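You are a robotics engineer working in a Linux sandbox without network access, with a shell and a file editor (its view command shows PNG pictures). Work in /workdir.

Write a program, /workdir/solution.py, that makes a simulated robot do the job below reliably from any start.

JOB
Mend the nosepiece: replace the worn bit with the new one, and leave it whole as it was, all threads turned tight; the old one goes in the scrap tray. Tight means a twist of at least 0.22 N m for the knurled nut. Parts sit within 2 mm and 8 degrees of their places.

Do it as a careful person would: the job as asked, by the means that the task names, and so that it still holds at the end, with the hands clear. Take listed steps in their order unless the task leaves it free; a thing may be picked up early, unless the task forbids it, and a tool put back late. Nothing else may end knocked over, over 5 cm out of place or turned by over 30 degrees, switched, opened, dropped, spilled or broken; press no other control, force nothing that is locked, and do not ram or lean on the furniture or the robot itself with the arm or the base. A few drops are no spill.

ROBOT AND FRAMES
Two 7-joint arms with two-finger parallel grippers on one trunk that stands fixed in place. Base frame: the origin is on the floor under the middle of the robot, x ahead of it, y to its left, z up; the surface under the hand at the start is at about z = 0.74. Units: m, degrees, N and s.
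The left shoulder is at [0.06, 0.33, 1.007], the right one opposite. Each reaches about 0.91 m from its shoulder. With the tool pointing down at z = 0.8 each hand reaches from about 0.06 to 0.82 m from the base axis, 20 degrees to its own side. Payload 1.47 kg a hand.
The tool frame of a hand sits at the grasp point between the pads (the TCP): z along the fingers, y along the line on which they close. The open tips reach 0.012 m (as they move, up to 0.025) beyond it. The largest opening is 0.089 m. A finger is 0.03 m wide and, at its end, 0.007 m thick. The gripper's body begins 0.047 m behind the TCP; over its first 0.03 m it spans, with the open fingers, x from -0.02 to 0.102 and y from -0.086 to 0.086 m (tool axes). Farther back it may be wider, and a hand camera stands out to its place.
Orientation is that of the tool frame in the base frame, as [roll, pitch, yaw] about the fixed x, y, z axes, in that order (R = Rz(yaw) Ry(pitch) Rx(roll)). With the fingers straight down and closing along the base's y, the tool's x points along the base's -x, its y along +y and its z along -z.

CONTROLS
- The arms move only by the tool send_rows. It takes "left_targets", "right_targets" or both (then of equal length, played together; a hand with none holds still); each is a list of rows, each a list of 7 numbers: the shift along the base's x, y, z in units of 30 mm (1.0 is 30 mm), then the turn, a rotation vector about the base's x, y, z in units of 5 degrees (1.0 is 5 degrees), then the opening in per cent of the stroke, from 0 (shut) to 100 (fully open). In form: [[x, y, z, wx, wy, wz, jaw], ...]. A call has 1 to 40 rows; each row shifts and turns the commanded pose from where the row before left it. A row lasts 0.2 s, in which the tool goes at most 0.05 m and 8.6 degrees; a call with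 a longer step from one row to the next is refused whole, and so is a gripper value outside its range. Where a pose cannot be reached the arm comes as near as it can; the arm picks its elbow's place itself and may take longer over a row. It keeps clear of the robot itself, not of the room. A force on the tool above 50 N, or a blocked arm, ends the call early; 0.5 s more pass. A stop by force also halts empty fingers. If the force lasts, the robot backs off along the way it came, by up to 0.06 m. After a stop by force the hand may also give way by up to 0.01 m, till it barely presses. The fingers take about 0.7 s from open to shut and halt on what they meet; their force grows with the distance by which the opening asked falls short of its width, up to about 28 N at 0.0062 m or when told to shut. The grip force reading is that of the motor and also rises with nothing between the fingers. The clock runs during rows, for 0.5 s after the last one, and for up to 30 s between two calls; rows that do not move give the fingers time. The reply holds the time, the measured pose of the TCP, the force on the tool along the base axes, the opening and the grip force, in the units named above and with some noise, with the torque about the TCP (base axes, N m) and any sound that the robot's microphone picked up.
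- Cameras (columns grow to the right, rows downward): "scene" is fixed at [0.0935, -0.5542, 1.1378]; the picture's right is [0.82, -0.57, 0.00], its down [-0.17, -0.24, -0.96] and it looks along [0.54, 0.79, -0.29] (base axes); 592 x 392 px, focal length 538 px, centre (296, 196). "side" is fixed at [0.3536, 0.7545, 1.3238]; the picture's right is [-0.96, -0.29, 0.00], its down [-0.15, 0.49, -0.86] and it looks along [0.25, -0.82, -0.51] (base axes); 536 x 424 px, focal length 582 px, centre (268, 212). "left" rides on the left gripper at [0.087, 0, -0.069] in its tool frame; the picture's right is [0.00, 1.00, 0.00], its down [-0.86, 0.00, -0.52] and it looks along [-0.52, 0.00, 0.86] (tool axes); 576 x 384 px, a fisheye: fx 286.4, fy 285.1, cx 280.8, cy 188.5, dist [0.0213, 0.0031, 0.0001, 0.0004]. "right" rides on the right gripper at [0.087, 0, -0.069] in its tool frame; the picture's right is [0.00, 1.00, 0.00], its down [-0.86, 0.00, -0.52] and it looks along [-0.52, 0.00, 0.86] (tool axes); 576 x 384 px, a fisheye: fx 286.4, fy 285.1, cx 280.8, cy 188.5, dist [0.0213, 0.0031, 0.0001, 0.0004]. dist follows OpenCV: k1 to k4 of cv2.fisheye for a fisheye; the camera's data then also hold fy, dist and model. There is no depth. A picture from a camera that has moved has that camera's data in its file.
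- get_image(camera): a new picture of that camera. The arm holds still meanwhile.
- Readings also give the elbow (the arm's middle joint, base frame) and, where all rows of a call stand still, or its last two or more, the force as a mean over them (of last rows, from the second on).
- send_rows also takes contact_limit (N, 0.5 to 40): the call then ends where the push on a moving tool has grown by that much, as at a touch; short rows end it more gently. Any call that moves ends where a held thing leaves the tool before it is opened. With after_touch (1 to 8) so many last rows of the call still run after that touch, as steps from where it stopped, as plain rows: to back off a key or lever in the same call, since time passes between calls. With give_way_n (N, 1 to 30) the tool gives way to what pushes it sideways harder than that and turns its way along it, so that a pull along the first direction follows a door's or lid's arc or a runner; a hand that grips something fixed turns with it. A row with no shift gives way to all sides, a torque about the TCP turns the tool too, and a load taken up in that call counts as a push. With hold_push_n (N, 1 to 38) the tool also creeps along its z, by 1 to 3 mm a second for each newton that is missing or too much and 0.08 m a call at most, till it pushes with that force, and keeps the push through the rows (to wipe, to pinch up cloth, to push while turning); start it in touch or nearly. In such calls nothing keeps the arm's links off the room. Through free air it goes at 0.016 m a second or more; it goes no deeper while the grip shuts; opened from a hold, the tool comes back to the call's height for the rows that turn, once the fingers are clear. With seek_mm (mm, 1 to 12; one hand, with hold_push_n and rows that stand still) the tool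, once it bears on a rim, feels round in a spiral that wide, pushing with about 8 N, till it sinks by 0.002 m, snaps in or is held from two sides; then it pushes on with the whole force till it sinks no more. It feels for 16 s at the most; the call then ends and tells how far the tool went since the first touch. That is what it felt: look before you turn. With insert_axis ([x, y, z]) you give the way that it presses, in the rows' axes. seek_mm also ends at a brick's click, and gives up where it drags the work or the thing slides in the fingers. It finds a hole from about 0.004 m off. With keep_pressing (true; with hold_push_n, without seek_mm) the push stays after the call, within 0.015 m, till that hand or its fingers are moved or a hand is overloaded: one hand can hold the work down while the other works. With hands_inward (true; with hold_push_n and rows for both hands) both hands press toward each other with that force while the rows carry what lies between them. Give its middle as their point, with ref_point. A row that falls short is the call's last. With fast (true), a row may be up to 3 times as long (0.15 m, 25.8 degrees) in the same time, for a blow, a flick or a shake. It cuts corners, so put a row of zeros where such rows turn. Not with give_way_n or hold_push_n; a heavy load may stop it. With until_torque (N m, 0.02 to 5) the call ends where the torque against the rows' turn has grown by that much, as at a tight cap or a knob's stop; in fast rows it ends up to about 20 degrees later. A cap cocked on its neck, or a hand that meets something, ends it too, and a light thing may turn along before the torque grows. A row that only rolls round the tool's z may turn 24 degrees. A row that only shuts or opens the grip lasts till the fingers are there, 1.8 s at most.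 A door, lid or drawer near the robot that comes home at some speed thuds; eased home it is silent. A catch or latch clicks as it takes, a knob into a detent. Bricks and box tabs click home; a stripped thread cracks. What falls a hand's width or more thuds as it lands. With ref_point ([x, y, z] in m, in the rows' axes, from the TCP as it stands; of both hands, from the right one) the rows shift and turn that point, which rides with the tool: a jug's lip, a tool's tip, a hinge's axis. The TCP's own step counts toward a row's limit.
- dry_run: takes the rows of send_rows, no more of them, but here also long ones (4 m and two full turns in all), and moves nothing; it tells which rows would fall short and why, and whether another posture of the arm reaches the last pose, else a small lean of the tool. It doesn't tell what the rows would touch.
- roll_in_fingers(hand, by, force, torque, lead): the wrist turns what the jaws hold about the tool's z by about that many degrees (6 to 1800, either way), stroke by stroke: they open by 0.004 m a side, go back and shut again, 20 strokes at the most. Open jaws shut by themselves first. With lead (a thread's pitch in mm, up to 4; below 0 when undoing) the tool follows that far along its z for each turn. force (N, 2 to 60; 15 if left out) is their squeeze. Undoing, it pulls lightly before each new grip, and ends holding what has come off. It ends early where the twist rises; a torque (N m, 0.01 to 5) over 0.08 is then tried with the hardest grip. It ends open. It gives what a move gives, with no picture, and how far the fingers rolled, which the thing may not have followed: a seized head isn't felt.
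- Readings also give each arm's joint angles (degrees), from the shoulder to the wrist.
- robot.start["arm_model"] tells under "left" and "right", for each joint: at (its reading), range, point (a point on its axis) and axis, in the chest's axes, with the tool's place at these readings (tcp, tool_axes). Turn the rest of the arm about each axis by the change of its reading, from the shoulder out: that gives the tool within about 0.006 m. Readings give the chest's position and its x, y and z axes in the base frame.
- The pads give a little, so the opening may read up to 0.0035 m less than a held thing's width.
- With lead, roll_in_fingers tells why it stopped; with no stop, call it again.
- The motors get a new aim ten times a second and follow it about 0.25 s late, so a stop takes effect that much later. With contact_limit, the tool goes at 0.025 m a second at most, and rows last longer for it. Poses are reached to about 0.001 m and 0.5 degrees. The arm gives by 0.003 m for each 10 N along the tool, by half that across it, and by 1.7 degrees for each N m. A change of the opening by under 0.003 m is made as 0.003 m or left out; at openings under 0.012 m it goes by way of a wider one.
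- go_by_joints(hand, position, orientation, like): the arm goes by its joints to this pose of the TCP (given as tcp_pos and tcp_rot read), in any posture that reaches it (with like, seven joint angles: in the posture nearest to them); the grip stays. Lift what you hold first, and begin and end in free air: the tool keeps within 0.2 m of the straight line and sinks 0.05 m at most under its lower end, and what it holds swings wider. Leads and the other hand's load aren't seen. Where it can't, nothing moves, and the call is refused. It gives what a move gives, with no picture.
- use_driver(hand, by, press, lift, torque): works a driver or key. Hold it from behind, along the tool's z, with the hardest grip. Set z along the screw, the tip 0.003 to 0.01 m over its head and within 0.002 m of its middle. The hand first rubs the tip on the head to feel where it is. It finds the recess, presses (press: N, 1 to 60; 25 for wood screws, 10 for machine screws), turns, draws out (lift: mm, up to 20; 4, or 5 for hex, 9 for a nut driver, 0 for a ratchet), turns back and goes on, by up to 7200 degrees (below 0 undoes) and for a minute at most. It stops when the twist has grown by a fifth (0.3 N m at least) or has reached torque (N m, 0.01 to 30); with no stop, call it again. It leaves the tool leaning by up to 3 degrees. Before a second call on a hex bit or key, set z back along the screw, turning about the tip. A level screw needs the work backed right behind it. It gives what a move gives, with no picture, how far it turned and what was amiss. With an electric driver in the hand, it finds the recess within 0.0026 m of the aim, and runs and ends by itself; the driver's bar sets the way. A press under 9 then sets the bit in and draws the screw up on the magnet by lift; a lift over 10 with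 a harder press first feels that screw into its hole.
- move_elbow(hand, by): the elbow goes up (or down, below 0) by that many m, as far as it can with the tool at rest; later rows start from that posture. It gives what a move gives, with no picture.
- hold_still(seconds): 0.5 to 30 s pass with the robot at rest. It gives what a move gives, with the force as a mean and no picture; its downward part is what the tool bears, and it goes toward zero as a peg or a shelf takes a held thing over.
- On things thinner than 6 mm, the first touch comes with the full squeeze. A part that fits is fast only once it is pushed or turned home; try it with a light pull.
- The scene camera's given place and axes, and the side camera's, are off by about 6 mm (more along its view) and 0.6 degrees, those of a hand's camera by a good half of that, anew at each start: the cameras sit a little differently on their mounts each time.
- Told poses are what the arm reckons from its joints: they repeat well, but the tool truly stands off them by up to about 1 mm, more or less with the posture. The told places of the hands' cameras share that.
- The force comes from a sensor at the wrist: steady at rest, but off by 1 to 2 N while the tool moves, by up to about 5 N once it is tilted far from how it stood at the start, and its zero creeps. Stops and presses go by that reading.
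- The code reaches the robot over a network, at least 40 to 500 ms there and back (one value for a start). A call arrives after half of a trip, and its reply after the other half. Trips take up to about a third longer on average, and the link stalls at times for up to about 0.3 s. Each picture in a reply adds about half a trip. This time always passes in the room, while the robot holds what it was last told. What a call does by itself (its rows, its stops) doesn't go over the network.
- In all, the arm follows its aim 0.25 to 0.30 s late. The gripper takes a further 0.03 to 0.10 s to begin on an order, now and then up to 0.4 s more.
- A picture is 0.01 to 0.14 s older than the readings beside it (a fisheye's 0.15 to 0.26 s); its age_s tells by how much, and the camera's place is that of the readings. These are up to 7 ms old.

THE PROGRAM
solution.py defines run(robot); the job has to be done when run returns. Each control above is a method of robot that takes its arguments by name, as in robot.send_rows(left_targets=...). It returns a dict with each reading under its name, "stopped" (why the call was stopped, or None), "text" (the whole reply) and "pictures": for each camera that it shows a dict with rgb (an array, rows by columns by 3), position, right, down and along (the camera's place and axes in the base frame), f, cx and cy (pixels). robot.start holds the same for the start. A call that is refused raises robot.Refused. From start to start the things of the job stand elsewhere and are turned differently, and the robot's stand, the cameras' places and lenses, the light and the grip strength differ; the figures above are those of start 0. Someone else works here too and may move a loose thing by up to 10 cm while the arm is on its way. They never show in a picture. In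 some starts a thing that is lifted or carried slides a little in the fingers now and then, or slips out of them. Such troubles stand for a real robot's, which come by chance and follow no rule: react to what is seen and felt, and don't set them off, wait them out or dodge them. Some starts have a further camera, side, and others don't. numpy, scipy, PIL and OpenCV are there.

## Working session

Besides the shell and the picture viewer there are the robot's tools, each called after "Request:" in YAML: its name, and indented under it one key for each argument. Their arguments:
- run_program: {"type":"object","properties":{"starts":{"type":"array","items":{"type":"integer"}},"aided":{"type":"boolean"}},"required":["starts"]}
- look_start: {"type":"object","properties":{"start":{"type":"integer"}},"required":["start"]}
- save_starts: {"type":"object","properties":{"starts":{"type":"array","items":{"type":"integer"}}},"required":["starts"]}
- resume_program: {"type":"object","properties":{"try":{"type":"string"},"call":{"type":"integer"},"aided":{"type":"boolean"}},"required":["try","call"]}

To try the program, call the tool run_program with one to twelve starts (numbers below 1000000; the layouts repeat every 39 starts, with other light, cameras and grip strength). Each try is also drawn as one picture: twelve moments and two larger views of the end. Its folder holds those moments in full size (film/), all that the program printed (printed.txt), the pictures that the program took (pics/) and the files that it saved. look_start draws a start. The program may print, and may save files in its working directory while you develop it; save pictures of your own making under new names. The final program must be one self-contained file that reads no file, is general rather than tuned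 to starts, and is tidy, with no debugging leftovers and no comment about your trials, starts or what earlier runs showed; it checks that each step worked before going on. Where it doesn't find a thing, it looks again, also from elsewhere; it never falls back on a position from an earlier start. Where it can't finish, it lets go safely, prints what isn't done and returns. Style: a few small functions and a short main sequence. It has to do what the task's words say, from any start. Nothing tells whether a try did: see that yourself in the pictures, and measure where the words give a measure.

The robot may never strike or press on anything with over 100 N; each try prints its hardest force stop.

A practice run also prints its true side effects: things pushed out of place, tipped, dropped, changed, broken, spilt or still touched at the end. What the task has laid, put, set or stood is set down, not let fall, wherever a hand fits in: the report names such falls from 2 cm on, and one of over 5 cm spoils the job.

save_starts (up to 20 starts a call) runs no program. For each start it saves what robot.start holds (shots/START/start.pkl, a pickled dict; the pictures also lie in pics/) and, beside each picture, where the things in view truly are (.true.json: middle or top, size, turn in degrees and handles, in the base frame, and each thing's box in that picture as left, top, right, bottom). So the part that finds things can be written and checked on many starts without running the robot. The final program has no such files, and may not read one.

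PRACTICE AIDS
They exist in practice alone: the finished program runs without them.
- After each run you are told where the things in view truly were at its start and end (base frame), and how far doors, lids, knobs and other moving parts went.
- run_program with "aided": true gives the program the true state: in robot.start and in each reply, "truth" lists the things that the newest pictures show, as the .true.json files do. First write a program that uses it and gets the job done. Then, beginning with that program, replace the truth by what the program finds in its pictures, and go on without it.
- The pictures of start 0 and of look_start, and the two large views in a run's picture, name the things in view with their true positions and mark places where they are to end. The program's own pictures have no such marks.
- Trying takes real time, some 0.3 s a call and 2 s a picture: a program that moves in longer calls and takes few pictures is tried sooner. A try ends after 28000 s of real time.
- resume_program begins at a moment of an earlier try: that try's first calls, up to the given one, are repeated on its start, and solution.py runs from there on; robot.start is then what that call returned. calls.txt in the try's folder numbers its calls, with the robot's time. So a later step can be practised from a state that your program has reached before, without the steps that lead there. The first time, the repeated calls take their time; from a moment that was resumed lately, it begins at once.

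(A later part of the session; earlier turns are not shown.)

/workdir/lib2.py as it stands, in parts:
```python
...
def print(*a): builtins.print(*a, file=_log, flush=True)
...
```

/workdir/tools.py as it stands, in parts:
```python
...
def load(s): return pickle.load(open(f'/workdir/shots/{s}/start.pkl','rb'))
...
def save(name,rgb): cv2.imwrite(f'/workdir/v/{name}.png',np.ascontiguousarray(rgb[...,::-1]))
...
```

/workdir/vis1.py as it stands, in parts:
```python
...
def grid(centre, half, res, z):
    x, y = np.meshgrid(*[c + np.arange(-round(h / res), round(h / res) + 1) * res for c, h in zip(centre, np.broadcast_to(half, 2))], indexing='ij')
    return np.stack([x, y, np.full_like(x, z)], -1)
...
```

View /workdir/v/a.png

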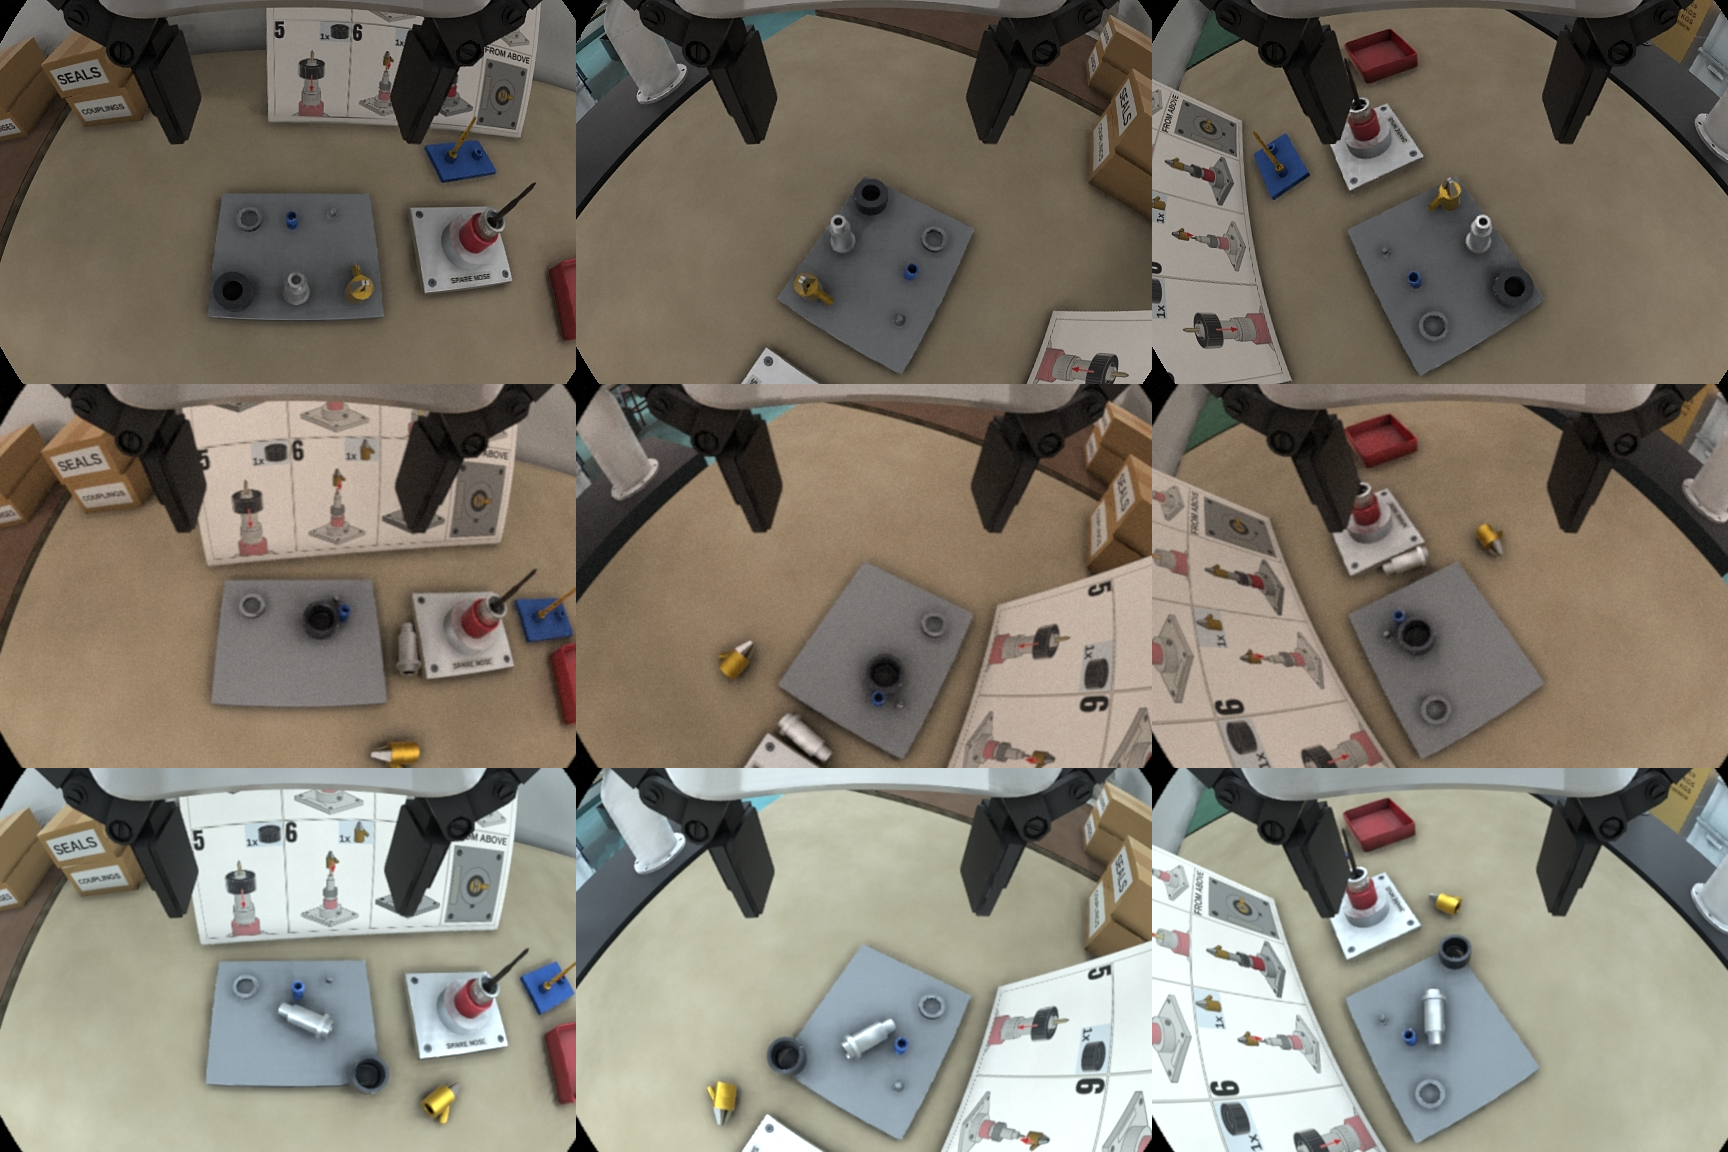

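```bash
cd /workdir; ls; cat lib2.py; cat v2a.py; cat run2.py
```

```text
data2.py
last.sh
lib0.py
lib1.py
lib2.py
pics
run2.py
runs
shots
show.py
solution.py
start0
t1.py
tools.py
v
v1a.py
v2a.py
vis1.py
import numpy as np, cv2
from scipy.spatial.transform import Rotation as Rot

DOWN = Rot.from_euler('xyz', [180, 0, 180], degrees=True)
STROKE = 0.089
UP = np.array([0., 0., 1.])

def heading(deg): return np.array([np.cos(np.radians(deg)), np.sin(np.radians(deg))])
def rotation(att):
    yaw, lx, ly = att
    return Rot.from_rotvec([ly, -lx, 0], degrees=True) * Rot.from_euler('z', yaw, degrees=True) * DOWN
def attitude(yaw=0., lean=0., toward=0.): return np.array([yaw, *(lean * heading(toward))])

import builtins
_log = open('log.txt', 'w')
def print(*a): builtins.print(*a, file=_log, flush=True)
def say(*a): builtins.print(*a); print('SAY', *a)
class Lost(Exception): pass
class Trouble(Exception): pass

class Arm:
    def __init__(s, robot, hand):
        s.robot, s.hand, s.r = robot, hand, robot.start
        s.jaw = 100. if s.r[hand + '_gripper_force'] > -1 and s.opening > 0.085 else (0. if s.r[hand + '_gripper_force'] > 10 else s.opening / STROKE * 100)
        s.aim, s.att = s.pos, s.measured_attitude(120. if hand == 'left' else -120.)
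        s.held = None; s.quiet = False; s.truth = s.r.get('truth', [])
    @property
    def pos(s): return np.array(s.r[s.hand + '_tcp_pos'])
    @property
    def rot(s): return Rot.from_euler('xyz', s.r[s.hand + '_tcp_rot'], degrees=True)
    @property
    def force(s): return np.array(s.r.get(s.hand + '_mean force', s.r[s.hand + '_ft_force']))
    @property
    def opening(s): return s.r[s.hand + '_opening']
    def measured_attitude(s, near):
        z = s.rot.apply(UP); h = np.hypot(*z[:2])
        lean = z[:2] / max(h, 1e-9) * np.degrees(np.arctan2(h, -z[2]))
        yaw = (rotation([0, *lean]).inv() * s.rot).as_rotvec(degrees=True)[2] * -1
        return np.array([near + (yaw - near + 180) % 360 - 180, *lean])
    def log(s, tag=''):
        if s.quiet: return
        r, h = s.r, s.hand
        ex = [l for l in r['text'].split('\n') if l and not l.startswith(('left', 'right', 'chest', 'time_s', 'truth'))]
        rel = ''
        if s.held:
            t = get(r, s.held)
            if t: rel = f"{s.held}: {np.round((np.array(t['centre']) - s.pos) * 1000).astype(int)} tilt {t['tilt']} yaw {t['yaw']}"
        print(r['time_s'], tag, r[h+'_tcp_pos'], np.round(s.measured_attitude(s.att[0]), 1), 'F', r[h+'_ft_force'], 'Tz', r[h+'_torque'][2], 'op', r[h+'_opening'], r[h+'_gripper_force'], rel, [e[:200] for e in ex] or '')
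    def send(s, rows, tag='', **kw):
        s.r = s.robot.send_rows(**{s.hand + '_targets': [list(map(float, x)) for x in rows]}, **kw)
        s.log(tag)
        if s.held and 'left the tool' in (s.r['stopped'] or ''):
            s.aim, s.att = s.pos, s.measured_attitude(s.att[0])
            raise Lost(s.held)
        return s.r['stopped']
    def move(s, to=None, att=None, step=0.03, turn=8., width=None, still=0, **kw):
        if width is not None: s.jaw = float(np.clip(width / STROKE * 100, 0, 100))
        to = s.aim if to is None else np.array(to, float)
        att = s.att if att is None else np.array(att, float)
        a0, p0 = s.att, s.aim
        if np.linalg.norm(to - p0) > 0.004 or np.linalg.norm((att - a0)[1:]) > 1: turn = min(turn, 8.)
        n = int(max(1, np.ceil(np.linalg.norm(to - p0) / step), np.ceil((abs(att[0] - a0[0]) + np.linalg.norm((att - a0)[1:])) / turn)))
        R = [rotation(a0 + (att - a0) * i / n) for i in range(n + 1)]
        rows = [[*((to - p0) / n / 0.03), *((R[i + 1] * R[i].inv()).as_rotvec(degrees=True) / 5), s.jaw] for i in range(n)]
        rows += [[0] * 6 + [s.jaw]] * still
        s.aim, s.att = to, att
        for i in range(0, len(rows), 40):
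            stop = s.send(rows[i:i + 40], **kw)
            if stop:
                s.aim, s.att = s.pos, s.measured_attitude((a0[0] + att[0]) / 2)
                if 'contact_limit' in kw or 'until_torque' in kw: return stop
                raise Trouble(stop)
        if np.linalg.norm(s.pos - to) > 0.006 or np.degrees((s.rot * rotation(att).inv()).magnitude()) > 4:
            s.aim, s.att = s.pos, s.measured_attitude(att[0])
            raise Trouble('pose not reached')
        if np.linalg.norm(s.force) < 2: s.aim = to + 0.3 * (s.pos - to)
    def shift(s, d, **kw): return s.move(s.aim + d, **kw)
    def height(s, z, **kw): return s.move([*s.aim[:2], z], **kw)
    def grip(s, width, tag='grip'):
        s.jaw = float(np.clip(width / STROKE * 100, 0, 100))
        s.send([[0] * 6 + [s.jaw]], tag)
    def press(s, force, n=5, tag='press', **kw):
        stop = s.send([[0] * 6 + [s.jaw]] * n, tag, hold_push_n=force, **kw)
        s.aim = s.pos
        return stop
    def look(s, cam=None):
        r = s.robot.get_image(camera=cam or s.hand); s.truth = r.get('truth', [])
        return r['pictures'][cam or s.hand]

def get(r, name):
    for t in (r if isinstance(r, list) else r.get('truth', [])):
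        if t['name'] == name and 'centre' in t: return t
def tr(r, names=('jaw head','knurled nut','guide tube','return spring','worn bit','new bit','scrap tray')):
    print('   TRUTH', '; '.join(f"{t['name']} {t['centre']} y{t['yaw']} t{t['tilt']}" for t in (r if isinstance(r, list) else r.get('truth', [])) if t['name'] in names and 'centre' in t))
SH = np.array([0.06, 0.33])
def xyz(xy, z): return np.array([xy[0], xy[1], z])
def where(L, name):
    L.look(); t = get(L.truth, name); return t
def note(L, tag='state'):
    L.look(); L.r = {**L.r, 'truth': L.truth}; L.log(tag)
def take(L, name, xy, z, width, att=None, top=0.93):
    att = attitude(0) if att is None else att
    L.move([*xy, max(top, L.pos[2])], att, width=width + 0.016, turn=15, tag='above ' + name)
    if z < 0.8:
        t = where(L, name)
        if t:
            c = np.array(t['centre'][:2]) - ([0.008, 0] if name == 'jaw head' else 0)
            if np.linalg.norm(c - xy) > 0.003:
                say('MOVED', name, xy, t['centre'], t['yaw'], t['tilt']); xy = c; L.move([*xy, L.aim[2]])
    L.move([*xy, z + 0.03]); L.move([*xy, z], contact_limit=6, step=0.005)
    L.grip(0); L.held = name; note(L, 'held')
    if abs(L.opening - width) > 0.003: raise Trouble('bad grip ' + name)
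    L.aim = np.array([*L.pos[:2], L.aim[2]])
    return L.pos
def park(L, xy, z, width, att=None):
    L.move([*xy, L.aim[2]], att, turn=15, tag='carry'); L.move([*xy, z + 0.008], tag='lower')
    L.shift([0, 0, -0.016], contact_limit=2.5, step=0.002, tag='touch')
    p = L.pos; L.held = None
    L.grip(width + 0.016); L.move([*xy, 0.93]); L.look(); tr(L.truth)
    return p
def retry(L, f, name):
    for k in range(3):
        try: return f()
        except Lost:
            L.held = None; L.look(); t = get(L.truth, name); say('LOST', name, L.r['time_s'], L.pos, t and (t['centre'], t['tilt'])); tr(L.truth)
            L.grip(0.05)
            t = get(L.truth, name)
            if not t or t['tilt'] > 8 or np.linalg.norm(np.array(t['centre'][:2]) - L.pos[:2]) > 0.012: raise
def unscrew(L, A):
    L.move([*A, 0.93], attitude(0), width=0.052); L.move([*A, 0.835], contact_limit=6)
    for k in range(12):
        z = 0.835 + 0.0005 * min(k, 6)
        L.grip(0)
        L.move([*A, z + 0.001], attitude(180), turn=15, tag='undo')
        if k >= 6:
            if not L.move([*A, z + 0.011], step=0.002, contact_limit=5, tag='pull'): return
        L.grip(0.046); L.move([*A, z + 0.0005], attitude(0), turn=23)
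    raise Trouble('nut stuck')
def seat(L, xy, z, force=6, tol=0.0012, seek=2.5):
    for k in range(5):
        L.move([*xy, z - 0.002], contact_limit=3, step=0.003, tag='insert')
        if L.pos[2] < z + tol: return
        L.press(force, seek_mm=seek, insert_axis=[0, 0, -1], tag='seek')
        xy = L.pos[:2]
        if L.pos[2] < z + tol: return
    raise Trouble('not seated')
def disassemble(robot, L, A):
    slot = lambda dx, dy: A + [dx, 0.19 + dy]
    P = {}
    def jaw():
        g = take(L, 'jaw head', A, 0.879, 0.022)
        L.height(0.895, step=0.003); L.height(0.925, step=0.01)
        P['jaw head'] = g, park(L, slot(-0.045, -0.058), 0.777, 0.022)
    retry(L, jaw, 'jaw head')
    unscrew(L, A)
    first = [True]
    def nut():
        if not first[0]: L.move([*A, 0.838]); L.grip(0)
        first[0] = False
        L.held = 'knurled nut'; note(L, 'held')
        L.move([*A, 0.925], step=0.008)
        P['knurled nut'] = np.array([*A, 0.838]), park(L, slot(-0.045, 0.058), 0.776, 0.036, attitude(0))
    retry(L, nut, 'knurled nut')
    def tube():
        g = take(L, 'guide tube', A, 0.851, 0.019)
        for k in range(4):
            if k == 0: L.height(0.896, step=0.004)
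            else: L.move([*g[:2], 0.879], attitude(180), step=0.0012); L.move([*g[:2], 0.896], attitude(0), turn=15)
            t = where(L, 'return spring'); print('SPRING', k, t and t['centre'])
            if not (t and t['centre'][2] < 0.822): say('spring came along', k, t and t['centre'])
            if t and t['centre'][2] < 0.822: break
            L.move(att=attitude(90), turn=15); L.move(att=attitude(0), turn=15)
            t = where(L, 'return spring'); say('SPRING after twist', k, t and t['centre'])
            if t and t['centre'][2] < 0.822: break
            seat(L, g[:2], g[2])
        L.height(0.935, step=0.008)
        P['guide tube'] = g, park(L, slot(-0.045, 0), 0.791, 0.019)
    retry(L, tube, 'guide tube')
    def spring():
        g = take(L, 'return spring', A, 0.8455, 0.012)
        L.height(0.93, step=0.008)
        P['return spring'] = g, park(L, slot(0.03, 0.004), 0.7845, 0.012)
    retry(L, spring, 'return spring')
    return P
def scrap(L, A):
    def f():
        L.move([*A, 0.93], attitude(0), width=0.03)
        L.move([*A, 0.93], attitude(0, 45, 0))
        g = xyz(A, 0.838) - 0.016 * L.rot.apply(UP)
        L.move([*g[:2], 0.90]); L.move(g, contact_limit=6, step=0.006)
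        L.grip(0); L.held = 'worn bit'; note(L, 'held')
        L.height(0.88, step=0.006); L.height(0.96); note(L)
    retry(L, f, 'worn bit')
    t = np.array(get(L.truth, 'scrap tray')['centre'][:2]) if get(L.truth, 'scrap tray') else A + [-0.09, -0.2]
    L.move([*(A + [-0.09, -0.06]), 0.96], attitude(60, 0, 0), tag='flip')
    att = attitude(120, 40, -60)
    tip = 0.016 * rotation(att).apply(UP)
    L.move(xyz(t, 0.90) - tip, att); note(L); tr(L.truth)
    t = np.array(get(L.truth, 'scrap tray')['centre'][:2])
    L.move(xyz(t, 0.775) - tip); note(L)
    L.move(xyz(t, 0.748) - tip, contact_limit=2.5, step=0.002); note(L); tr(L.truth)
    L.held = None
    L.shift([0, 0, 0.001]); L.grip(0.026); L.height(0.90); L.look(); tr(L.truth)
def new_bit(L, A):
    t = get(L.truth, 'new bit') or get(L.robot.start, 'new bit'); b = np.array(t['centre'][:2])
    d = b - SH; az = np.degrees(np.arctan2(d[1], d[0])); lean = 30
    att = attitude(az + 180, lean, az); tip = 0.012 * rotation(att).apply(UP)
    def f():
        L.move(xyz(b, 0.90) - tip, att, width=0.03); t = where(L, 'new bit'); tr(L.truth)
        c = np.array(t['centre'][:2])
        L.move(xyz(c, 0.84) - tip); L.move(xyz(c, 0.79) - tip, contact_limit=5, step=0.006)
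        L.grip(0); L.held = 'new bit'; note(L, 'held')
        g = L.pos - xyz(c, 0.748)
        L.height(0.83, step=0.006); L.height(0.92); note(L)
        return g
    g = retry(L, f, 'new bit')
    d = A - SH; az2 = np.degrees(np.arctan2(d[1], d[0]))
    g = Rot.from_euler('z', az2 - az, degrees=True).apply(g)
    L.move(xyz(A, 0.87) + g, attitude(az2 + 180, lean, az2)); note(L)
    L.move(xyz(A, 0.825) + g); note(L)
    seat(L, A + g[:2], 0.796 + g[2]); note(L)
    L.held = None; L.grip(0.03); L.height(0.95); L.look(); tr(L.truth)
    L.move([*A, 0.95], attitude(0), turn=15)
def put_back(L, name, P, width, z_over, **kw):
    g, p = P[name]
    def f():
        h = take(L, name, p[:2], p[2], width)
        L.height(h[2] + 0.04, step=0.008); L.height(z_over)
        return h
    h = retry(L, f, name)
    g = g + [h[0] - p[0] if abs(h[0] - p[0]) < 0.003 else 0, 0, h[2] - p[2]]
    L.move([*g[:2], z_over]); note(L)
    return g
def release(L, width):
    note(L); L.held = None; L.grip(width + 0.014); L.height(0.935); L.look(); tr(L.truth)
def assemble(L, A, P):
    g = put_back(L, 'return spring', P, 0.012, 0.925)
    seat(L, g[:2], g[2], force=3); release(L, 0.012)
    g = put_back(L, 'guide tube', P, 0.019, 0.93)
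    seat(L, g[:2], g[2]); release(L, 0.019)
    g = put_back(L, 'knurled nut', P, 0.036, 0.925)
    L.move(att=attitude(180), turn=15); g[:2] = A
    seat(L, g[:2], g[2], tol=0.002); note(L); L.held = None
    z = g[2]
    for k in range(12):
        st = L.move([*A, z - 0.0015], attitude(0), turn=10, until_torque=0.1, tag='screw')
        L.look(); tr(L.truth, ('knurled nut',))
        if st: break
        z = max(z - 0.00075, 0.835)
        L.grip(0.046); L.move([*A, z], attitude(180), turn=23); L.grip(0)
    else: raise Trouble('nut never tight')
    for k in range(2):
        L.grip(0.046); L.move(att=attitude(90), turn=23); L.grip(0)
        st = L.move(att=attitude(20), turn=2, until_torque=0.32, tag='tighten')
        if st: break
    L.look(); tr(L.truth, ('knurled nut',))
    L.grip(0.05); L.height(0.935)
    g = put_back(L, 'jaw head', P, 0.022, 0.925)
    L.move([*g[:2], g[2] - 0.002], contact_limit=3, step=0.003, tag='insert')
    L.press(20, seek_mm=2.5, tag='snap'); print('want', g)
    release(L, 0.022)
def run(robot):
    np.set_printoptions(suppress=True)
    L = Arm(robot, 'left'); Rr = Arm(robot, 'right')
    A = np.array(get(robot.start, 'guide tube')['centre'][:2]); tr(robot.start)
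    Rr.move([0.30, -0.45, 1.10])
    L.move([A[0] - 0.05, A[1] + 0.03, 0.98], attitude(0))
    L.move([*A, 0.94]); L.look(); tr(L.truth)
    try:
        P = disassemble(robot, L, A); print(P)
        scrap(L, A); new_bit(L, A); assemble(L, A, P); say('DONE')
    except (Lost, Trouble) as e: say('GIVE UP', repr(e))
```

```bash
cd /workdir; cat vis1.py; cat t1.py; cat data2.py; cat tools.py; cat last.sh; ls runs
```

```text
import numpy as np, cv2
from scipy.optimize import least_squares
from scipy.spatial.transform import Rotation as Rot
BOLTS = np.array([[0.04, 0.05], [0.04, -0.05], [-0.04, -0.05], [-0.04, 0.05]])
def turned(xy, deg):
    c, s = np.cos(np.radians(deg)), np.sin(np.radians(deg))
    return np.asarray(xy) @ np.array([[c, s], [-s, c]])
def project(pic, points, mount):
    axes = np.array([pic['right'], pic['down'], pic['along']])
    p = ((points - pic['position']) @ axes.T - mount[:3]) @ Rot.from_rotvec(mount[3:]).as_matrix()
    r = np.hypot(p[..., 0], p[..., 1]) + 1e-9
    a = np.arctan2(r, p[..., 2])
    s = a * np.polyval([*pic['dist'][::-1], 1], a * a) / r
    return np.stack([pic['cx'] + pic['f'] * s * p[..., 0], pic['cy'] + pic['fy'] * s * p[..., 1]], -1)
def grid(centre, half, res, z):
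    x, y = np.meshgrid(*[c + np.arange(-round(h / res), round(h / res) + 1) * res for c, h in zip(centre, np.broadcast_to(half, 2))], indexing='ij')
    return np.stack([x, y, np.full_like(x, z)], -1)
def sample(image, uv, fill=0):
    return cv2.remap(image, uv.astype(np.float32), None, cv2.INTER_LINEAR, borderValue=(fill,) * 3)
def blur(a, s): return cv2.GaussianBlur(a, (0, 0), s)
def dark_spots(top, res):
    """How much darker each place is than the darkest side of a ring round it."""
    g = np.log(top.mean(2) + 8)
    soft = blur(g, 0.001 / res); r = 0.007 / res
    ring = [cv2.warpAffine(soft, np.float32([[1, 0, r * np.cos(a)], [0, 1, r * np.sin(a)]]), g.shape[::-1]) for a in np.arange(12) * np.pi / 6]
    return np.sort(ring, 0)[2] - blur(g, 0.002 / res)
def spot_fixture(pic, mount, centre, half, z):
    res = 0.001
    P = grid(centre, half, res, z)
    rgb = pic['rgb'].astype(np.float32)
    spots = cv2.dilate(np.clip(dark_spots(sample(rgb, project(pic, P, mount)), res), 0, 0.25), np.ones((3, 3)))
    body = blur(sample(rgb, project(pic, P + [0, 0, 0.035], mount)), 4)
    red = np.clip(np.log((body[..., 0] + 8) / (body[..., 1] + 8)) - 0.2, 0, 0.3)
    best = (-1,)
    for yaw in range(-45, 46, 2):
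        s = sum(np.roll(spots, -np.round(b / res).astype(int), (0, 1)) for b in turned(BOLTS, yaw)) + red
        i = np.unravel_index(blur(s, 1).argmax(), s.shape)
        best = max(best, (s[i], *P[i][:2], yaw))
    return best
def bolt_pixels(pic, mount, pose):
    out = []
    for k, b in enumerate(turned(BOLTS, pose[3]) + pose[:2]):
        P = grid(b, 0.016, 0.00025, pose[2]); uv = project(pic, P, mount)
        top = sample(pic['rgb'].astype(np.float32), uv)
        s = dark_spots(top, 0.00025)[40:-40, 40:-40]
        i = np.add(np.unravel_index(s.argmax(), s.shape), 40)
        if s.max() < 0.15: continue
        g = top.mean(2); c = P[tuple(i)]
        for _ in range(3):
            d = np.linalg.norm(P - c, axis=-1)
            plate = np.median(g[(d > 0.006) & (d < 0.0075)]); dark = np.median(g[d < 0.0035])
            w = np.clip((plate - g) / (plate - dark) * 2 - 0.5, 0, 1) * (d < 0.006)
            c = (P * w[..., None]).sum((0, 1)) / w.sum()
        out.append((pic, k, project(pic, c, mount)))
    return out
def adjust(marks, pose, zsig=0.003, z=None):
    z = pose[2] if z is None else z
    def misfit(v):
        B = np.c_[turned(BOLTS, v[9]) + v[6:8], np.full(4, v[8])]
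        e = [project(pic, B[k], v[:6]) - uv for pic, k, uv in marks]
        return np.r_[np.ravel(e) / 0.4, v[:3] / 0.003, v[3:6] / 0.006, (v[8] - z) / zsig]
    r = least_squares(misfit, np.r_[np.zeros(6), pose], loss='soft_l1', x_scale=[1e-3] * 9 + [0.3])
    return r.x[:6], r.x[6:], r.fun[:2 * len(marks)].reshape(-1, 2) * 0.4
from vis1 import *
import pickle, glob, time
np.set_printoptions(suppress=True, precision=2, linewidth=200)
for f in sorted(glob.glob('runs/020_start*/data.pkl')):
    D=pickle.load(open(f,'rb')); S=D['shots']; A=D['A']; m=np.zeros(6)
    t=time.time(); b=spot_fixture(S[0]['pic'],m,(0.62,0.1),(0.24,0.4),0.752)
    print(f, 'over', np.array([b[0],*(np.array(b[1:3])-A)*1000,b[3]]), round(time.time()-t,2))
    for ks,zs in (((1,2,3),0.0003),((1,2,3,4),0.0003),((1,2,3,4,5,6,0),0.0003),((1,2,3,4,5,6,0),0.003)):
        marks=[]
        for k in ks:
            c=spot_fixture(S[k]['pic'],m,b[1:3],0.09,0.752)
            marks+=bolt_pixels(S[k]['pic'],m,np.array([c[1],c[2],0.752,c[3]]))
        mt,pose,e=adjust(marks,np.array([b[1],b[2],0.752,b[3]]),zs)
        print('   ',len(marks),'mount',mt[:3]*1000,np.degrees(mt[3:]),'A',(pose[:2]-A)*1000,'z',round(pose[2]*1000,1),'yaw',round(pose[3],2),'rms',np.sqrt((e**2).mean()).round(2), np.abs(e).max().round(2))
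import pickle
def lean_for(xy):
    d = np.array(xy) - SH
    return float(np.clip((np.linalg.norm(d) - 0.68) * 330, 0, 35)), np.degrees(np.arctan2(d[1], d[0]))
def run(robot):
    np.set_printoptions(suppress=True)
    L = Arm(robot, 'left'); Rr = Arm(robot, 'right'); out = []
    A = np.array(get(robot.start, 'guide tube')['centre'][:2]); B = np.array(get(robot.start, 'new bit')['centre'][:2])
    rng = np.random.default_rng(int(B[0] * 1000) + int(abs(B[1]) * 1e6))
    def ring(tag, xy):
        lean, az = lean_for(xy); pics = []; T = {}
        L.move([*xy, 0.95], attitude(L.att[0], lean, az), width=0.089)
        for yaw in ((240, 120, 0) if L.att[0] > 100 else (0, 120, 240)):
            L.move(att=attitude(yaw, lean, az), turn=23, still=1); pics.append(L.look())
            T.update({t['name']: t for t in L.truth if 'centre' in t})
        out.append(dict(tag=tag, xy=np.array(xy), pics=pics, truth=T))
        pickle.dump(dict(A=A, rings=out), open('data.pkl', 'wb'))
    Rr.move([0.30, -0.45, 1.10])
    L.move([A[0] - 0.05, A[1] + 0.03, 0.98], attitude(0))
    try:
        ring('cal', A); ring('holder', B); L.move([*A, 0.95], attitude(0))
        P = disassemble(robot, L, A)
        ring('parked', A + [-0.01, 0.19]); L.move(att=attitude(0), turn=23)
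        for name, w in (('return spring', 0.012), ('guide tube', 0.019), ('knurled nut', 0.036), ('jaw head', 0.022)):
            p = P[name][1]
            take(L, name, p[:2], p[2], w); L.height(0.935); L.held = None
            a, b = (A, p[:2]) if rng.random() < 0.5 else (p[:2], A)
            L.move([*a, 0.935]); n = int(np.linalg.norm(b - a) / 0.03); k = rng.integers(1, n)
            L.send([[*((b - a) / n / 0.03), 0, 0, 0, 0, 0 if i < k else (w + 0.012) / 0.089 * 100] for i in range(n)]); L.aim = L.pos; L.jaw = 60
            L.height(0.95); L.look(); t = get(L.truth, name)
            say('dropped', name, 'out' if a is A else 'back', k, n, t and (np.round((np.array(t['centre']) - [*A, 0.74]) * 1000), t['tilt']))
        ring('fallen', A + [-0.01, 0.19]); ring('fallen', A + [-0.02, 0.06])
    except (Lost, Trouble) as e:
        say('GIVE UP', repr(e)); L.held = None; L.height(0.95); ring('fallen', A + [-0.01, 0.19]); ring('fallen', A + [-0.02, 0.06])
import pickle, json, numpy as np, cv2, glob, os
def load(s): return pickle.load(open(f'/workdir/shots/{s}/start.pkl','rb'))
def truth(s):
    d={}
    for f in glob.glob(f'/workdir/shots/{s}/pics/*.true.json'):
        for t in json.load(open(f))['things']:
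            if 'centre' in t: d[t['name']]=t
    return d
def save(name,rgb): cv2.imwrite(f'/workdir/v/{name}.png',np.ascontiguousarray(rgb[...,::-1]))
def grid(ims,n):
    h=max(i.shape[0] for i in ims); w=max(i.shape[1] for i in ims)
    r=(len(ims)+n-1)//n
    o=np.zeros((r*h,n*w,3),np.uint8)
    for k,i in enumerate(ims): o[k//n*h:k//n*h+i.shape[0],k%n*w:k%n*w+i.shape[1]]=i
    return o
def pic(path):
    p=json.load(open(path[:-4]+'.json')); p['rgb']=cv2.imread(path)[...,::-1].copy(); return p
def project(p,P):
    P=np.asarray(P,float); d=P-np.array(p['position']); x,y,z=d@np.array(p['right']),d@np.array(p['down']),d@np.array(p['along'])
    if p.get('model')=='fisheye':
        r=np.hypot(x,y)+1e-12; th=np.arctan2(r,z); k=p['dist']; t2=th*th
        s=th*(1+t2*(k[0]+t2*(k[1]+t2*(k[2]+t2*k[3]))))/r
        return np.stack([p['cx']+p['f']*x*s,p['cy']+p['fy']*y*s],-1)
    return np.stack([p['cx']+p['f']*x/z,p['cy']+p['f']*y/z],-1)
def warp(p,o,ex,ey,nx,ny):
    u,v=np.meshgrid(np.arange(nx),np.arange(ny))
    P=np.array(o)+u[...,None]*np.array(ex)+v[...,None]*np.array(ey)
    uv=project(p,P).astype(np.float32)
    return cv2.remap(p['rgb'],uv[...,0],uv[...,1],cv2.INTER_CUBIC)
def top(p,c,z,half=0.1,res=0.00025,step=0.01):
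    n=int(2*half/res)
    im=warp(p,[c[0]+half,c[1]+half,z],[0,-res,0],[-res,0,0],n,n)
    for k in np.arange(-half,half+1e-9,step):
        i=int(round((half-k)/res))
        cv2.line(im,(i,0),(i,6),(255,255,0),1);cv2.line(im,(0,i),(6,i),(255,255,0),1)
        cv2.putText(im,f'{k*1000:.0f}',(i-8,18),0,0.3,(255,255,0));cv2.putText(im,f'{k*1000:.0f}',(8,i+3),0,0.3,(255,255,0))
    return im
def elev(p,c,z0,z1,half=0.03,res=0.0002):
    d=np.array(c)-np.array(p['position'][:2]); d/=np.linalg.norm(d); r=np.array([d[1],-d[0],0])
    im=warp(p,np.array([c[0],c[1],z1])-r*half,r*res,[0,0,-res],int(2*half/res),int((z1-z0)/res))
    for z in np.arange(z0,z1,0.005):
        i=int(round((z1-z)/res)); cv2.line(im,(0,i),(6,i),(255,255,0),1); cv2.putText(im,f'{z*1000:.0f}',(8,i+3),0,0.3,(255,255,0))
    for k in np.arange(-half,half,0.005):
        i=int(round((half+k)/res)); cv2.line(im,(i,0),(i,6 if abs(k)>1e-6 else 16),(255,255,0),1)
    return im
#!/bin/bash
d=$(ls -dt /workdir/runs/* | head -1); [ -n "$1" ] && d=$(ls -d /workdir/runs/$1* | head -1); f=$(find $d -name log.txt | head -1); cat ${f:-$d/printed.txt} | sed 's/stopped in row [0-9]* (left hand): //; s/; the commanded pose [^"'"'"']*//; s/the force on the tool changed by as much as was asked/TOUCH/' 
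002_start0
003_start0
004_start0
005_start0
006_start0
007_start0
008_start0
009_start0
010_start0
011_start1
012_start0
013_start1
014_start1
015_start1
015_start2
015_start3
016_start2
017_start1
017_start2
018_start1
018_start3
019_start10
019_start11
019_start12
019_start13
019_start4
019_start5
019_start6
019_start7
019_start8
019_start9
020_start1
020_start10
020_start14
020_start15
020_start16
020_start17
020_start18
020_start4
021_start1
021_start10
021_start14
021_start15
021_start17
021_start18
021_start3
021_start5
```

View /workdir/start0/pics/000_side.png

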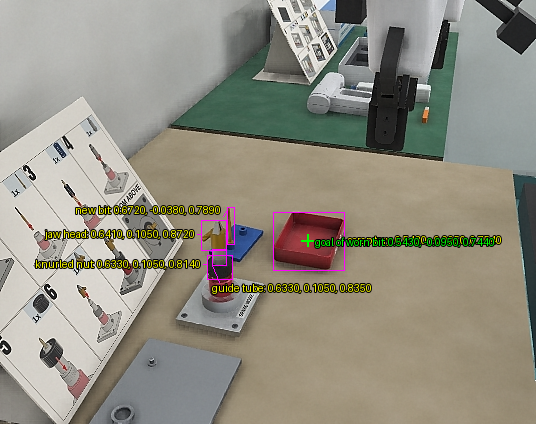

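```bash
cd /workdir; cat > t2.py <<'E'
import pickle,glob,numpy as np
np.set_printoptions(suppress=True,precision=1,linewidth=200)
for f in sorted(glob.glob('runs/021_start*/data.pkl')):
    D=pickle.load(open(f,'rb')); A=D['A']; print(f,A)
    for r in D['rings']:
        print('  ',r['tag'],np.round((r['xy']-A)*1000), '; '.join(f"{n} {np.round((np.array(t['centre'])-[*A,0.74])*1000)} y{t['yaw']} t{t['tilt']}" for n,t in r['truth'].items() if n in ('jaw head','knurled nut','guide tube','return spring') and r['tag'] in('fallen','parked')))
print(D['rings'][2]['truth'])
print({k:v for k,v in D['rings'][0]['pics'][0].items() if k!='rgb'})
E
python3 t2.py
```

```text
runs/021_start1/data.pkl [0.6 0. ]
   cal [0. 0.] 
   holder [  38. -160.] 
   parked [-10. 190.] return spring [ 30. 194.  19.] y-90.0 t0; guide tube [-45. 190.  35.] y-90.0 t0; knurled nut [-45. 248.  17.] y-89.0 t0; jaw head [-37. 132.  29.] y-90.0 t0
runs/021_start10/data.pkl [0.7 0.2]
   cal [0. 0.] 
   holder [  37. -119.] 
   parked [-10. 190.] return spring [ 30. 194.  19.] y-90.0 t0; guide tube [-45. 189.  35.] y-89.0 t0; knurled nut [-45. 249.  17.] y-88.0 t0; jaw head [-37. 132.  29.] y-90.0 t0
   fallen [-10. 190.] return spring [ -3. 249.  19.] y-89.0 t0; guide tube [-45. 189.  35.] y-89.0 t0; knurled nut [-45. 249.  17.] y-88.0 t0; jaw head [-37. 132.  29.] y-90.0 t0
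   fallen [-20.  60.] return spring [ -3. 249.  19.] y-89.0 t0; guide tube [-45. 189.  35.] y-89.0 t0; knurled nut [-45. 249.  17.] y-88.0 t0; jaw head [-37. 132.  29.] y-90.0 t0
runs/021_start14/data.pkl [0.6 0. ]
   cal [0. 0.] 
   holder [  24. -144.] 
   parked [-10. 190.] return spring [ 31. 194.  19.] y-91.0 t0; guide tube [-45. 190.  35.] y-90.0 t0; knurled nut [-46. 248.  17.] y-88.0 t0; jaw head [-37. 131.  29.] y-90.0 t0
   fallen [-10. 190.] return spring [ 19. 118.  19.] y-92.0 t0; guide tube [51. 87. 11.] y88.0 t95; knurled nut [-74.  93.  18.] y-52.0 t90; jaw head [-38. 117.  29.] y-91.0 t0
   fallen [-20.  60.] return spring [ 19. 118.  19.] y-92.0 t0; guide tube [51. 87. 11.] y88.0 t95; knurled nut [-74.  93.  18.] y-52.0 t90; jaw head [-38. 117.  29.] y-91.0 t0
runs/021_start15/data.pkl [0.6 0.1]
   cal [0. 0.] 
   holder [  44. -161.] 
   parked [-10. 190.] return spring [ 30. 194.  19.] y-90.0 t0; guide tube [-44. 190.  35.] y-98.0 t0; knurled nut [-47. 249.  17.] y-91.0 t0; jaw head [-36. 132.  29.] y-90.0 t0
   fallen [-10. 190.] return spring [23. 44. 16.] y-146.0 t90; guide tube [-37. 168.  35.] y-115.0 t0; knurled nut [-20. 107.  17.] y-92.0 t0; jaw head [-36. 132.  29.] y-90.0 t0
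   fallen [-20.  60.] return spring [23. 44. 16.] y-146.0 t90; guide tube [-37. 168.  35.] y-115.0 t0; knurled nut [-20. 107.  17.] y-92.0 t0; jaw head [-36. 132.  29.] y-90.0 t0
runs/021_start17/data.pkl [0.6 0.1]
   cal [0. 0.] 
   holder [  20. -157.] 
   parked [-10. 190.] return spring [ 30. 194.  19.] y-63.0 t0; guide tube [-46. 189.  35.] y-90.0 t0; knurled nut [-45. 248.  17.] y-88.0 t0; jaw head [-37. 131.  29.] y-90.0 t0
   fallen [-10. 190.] return spring [ 26. 184.  19.] y-66.0 t0; guide tube [ -5. 177.  19.] y-25.0 t95; knurled nut [-63. 119.  17.] y-174.0 t180; jaw head [-99.  36.   9.] y-151.0 t90
   fallen [-20.  60.] return spring [ 26. 184.  19.] y-66.0 t0; guide tube [ -5. 177.  19.] y-25.0 t95; knurled nut [-63. 119.  17.] y-174.0 t180; jaw head [-99.  36.   9.] y-151.0 t90
runs/021_start18/data.pkl [0.6 0.1]
   cal [0. 0.] 
   holder [113. -81.] 
   parked [-10. 190.] return spring [ 29. 194.  19.] y-90.0 t0; guide tube [-44. 190.  35.] y-90.0 t0; knurled nut [-44. 248.  17.] y-75.0 t0; jaw head [-37. 132.  29.] y-90.0 t0
   fallen [-10. 190.] return spring [ 48. 204.  14.] y-59.0 t90; guide tube [-44. 190.  35.] y-90.0 t0; knurled nut [-44. 248.  17.] y-75.0 t0; jaw head [-37. 132.  29.] y-90.0 t0
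   fallen [-20.  60.] return spring [ 48. 204.  14.] y-59.0 t90; guide tube [-44. 190.  35.] y-90.0 t0; knurled nut [-44. 248.  17.] y-75.0 t0; jaw head [-37. 132.  29.] y-90.0 t0
runs/021_start3/data.pkl [0.6 0.1]
   cal [0. 0.] 
   holder [124. -18.] 
   parked [-10. 190.] return spring [ 30. 194.  19.] y-90.0 t0; guide tube [-44. 189.  35.] y-90.0 t0; knurled nut [-46. 248.  17.] y-83.0 t0; jaw head [-37. 132.  29.] y-90.0 t0
   fallen [-10. 190.] return spring [ 25. 181.  14.] y1.0 t90; guide tube [  8. 151.  19.] y-74.0 t95; knurled nut [-44. 242.  17.] y-78.0 t0; jaw head [-89. 133.  19.] y-89.0 t119
   fallen [-20.  60.] return spring [ 25. 181.  14.] y1.0 t90; guide tube [  8. 151.  19.] y-74.0 t95; knurled nut [-44. 242.  17.] y-78.0 t0; jaw head [-89. 133.  19.] y-89.0 t119
runs/021_start5/data.pkl [0.7 0.1]
   cal [0. 0.] 
   holder [   8. -126.] 
   parked [-10. 190.] return spring [ 30. 195.  19.] y-90.0 t0; guide tube [-44. 190.  35.] y-90.0 t0; knurled nut [-44. 248.  17.] y-90.0 t0; jaw head [-36. 132.  29.] y-90.0 t0
   fallen [-10. 190.] return spring [ 22. 144.  19.] y-91.0 t0; guide tube [-16.  77.  11.] y82.0 t95; knurled nut [ 16. 168.  17.] y-26.0 t180; jaw head [-128.  104.    9.] y-6.0 t90
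   fallen [-20.  60.] return spring [ 22. 144.  19.] y-91.0 t0; guide tube [-16.  77.  11.] y82.0 t95; knurled nut [ 16. 168.  17.] y-26.0 t180; jaw head [-128.  104.    9.] y-6.0 t90
{'new bit': {'name': 'new bit', 'centre': [0.691, -0.021, 0.789], 'size': [0.011, 0.011, 0.082], 'yaw': -91.0, 'tilt': 0, 'foot_top_z': [0.748, 0.83]}, 'return spring': {'name': 'return spring', 'centre': [0.713, 0.3, 0.759], 'size': [0.012, 0.012, 0.022], 'yaw': -90.0, 'tilt': 0, 'foot_top_z': [0.748, 0.77]}, 'guide tube': {'name': 'guide tube', 'centre': [0.639, 0.295, 0.775], 'size': [0.025, 0.025, 0.054], 'yaw': -90.0, 'tilt': 0, 'foot_top_z': [0.748, 0.802]}, 'knurled nut': {'name': 'knurled nut', 'centre': [0.639, 0.353, 0.757], 'size': [0.036, 0.036, 0.018], 'yaw': -90.0, 'tilt': 0, 'foot_top_z': [0.748, 0.766]}, 'jaw head': {'name': 'jaw head', 'centre': [0.647, 0.237, 0.769], 'size': [0.022, 0.038, 0.043], 'yaw': -90.0, 'tilt': 0, 'foot_top_z': [0.748, 0.791]}, 'worn bit': {'name': 'worn bit', 'centre': [0.683, 0.105, 0.837], 'size': [0.011, 0.011, 0.082], 'yaw': -90.0, 'tilt': 0, 'foot_top_z': [0.796, 0.878]}, 'kitting board': {'name': 'kitting board', 'centre': [0.691, -0.046, 0.749], 'size': [0.1, 0.06, 0.019], 'yaw': -91.0, 'tilt': 0, 'foot_top_z': [0.74, 0.758]}, 'leaflet': {'name': 'leaflet', 'centre': [0.893, 0.207, 0.873], 'size': [0.42, 0.193, 0.265], 'yaw': -84.0, 'tilt': 0, 'foot_top_z': [0.74, 1.005]}, 'seals carton': {'name': 'seals carton', 'centre': [0.973, 0.608, 0.845], 'size': [0.125, 0.16, 0.07], 'yaw': -92.0, 'tilt': 0, 'foot_top_z': [0.81, 0.88]}, 'scrap tray': {'name': 'scrap tray', 'centre': [0.593, -0.095, 0.754], 'size': [0.13, 0.1, 0.028], 'yaw': -90.0, 'tilt': 0, 'foot_top_z': [0.74, 0.768]}}
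{'position': array([0.6, 0.1, 1. ]), 'right': array([0., 1., 0.]), 'down': array([ 0.9, -0. ,  0.5]), 'along': array([ 0.5, -0. , -0.9]), 'f': 286.4, 'cx': 280.8, 'cy': 188.5, 'fy': 285.1, 'dist': array([0., 0., 0., 0.]), 'model': 'fisheye', 'age_s': 0.18}
```

```bash
cd /workdir; cat > t3.py <<'E'
import pickle,glob,numpy as np,sys,cv2,tools
s,k=sys.argv[1],int(sys.argv[2])
D=pickle.load(open(f'runs/021_start{s}/data.pkl','rb'))
r=D['rings'][k]
tools.save('ring',tools.grid([cv2.resize(p['rgb'],None,fx=1.4,fy=1.4,interpolation=cv2.INTER_CUBIC) for p in r['pics']],2))
E
python3 t3.py 17 3
```

```text
(no output)
```

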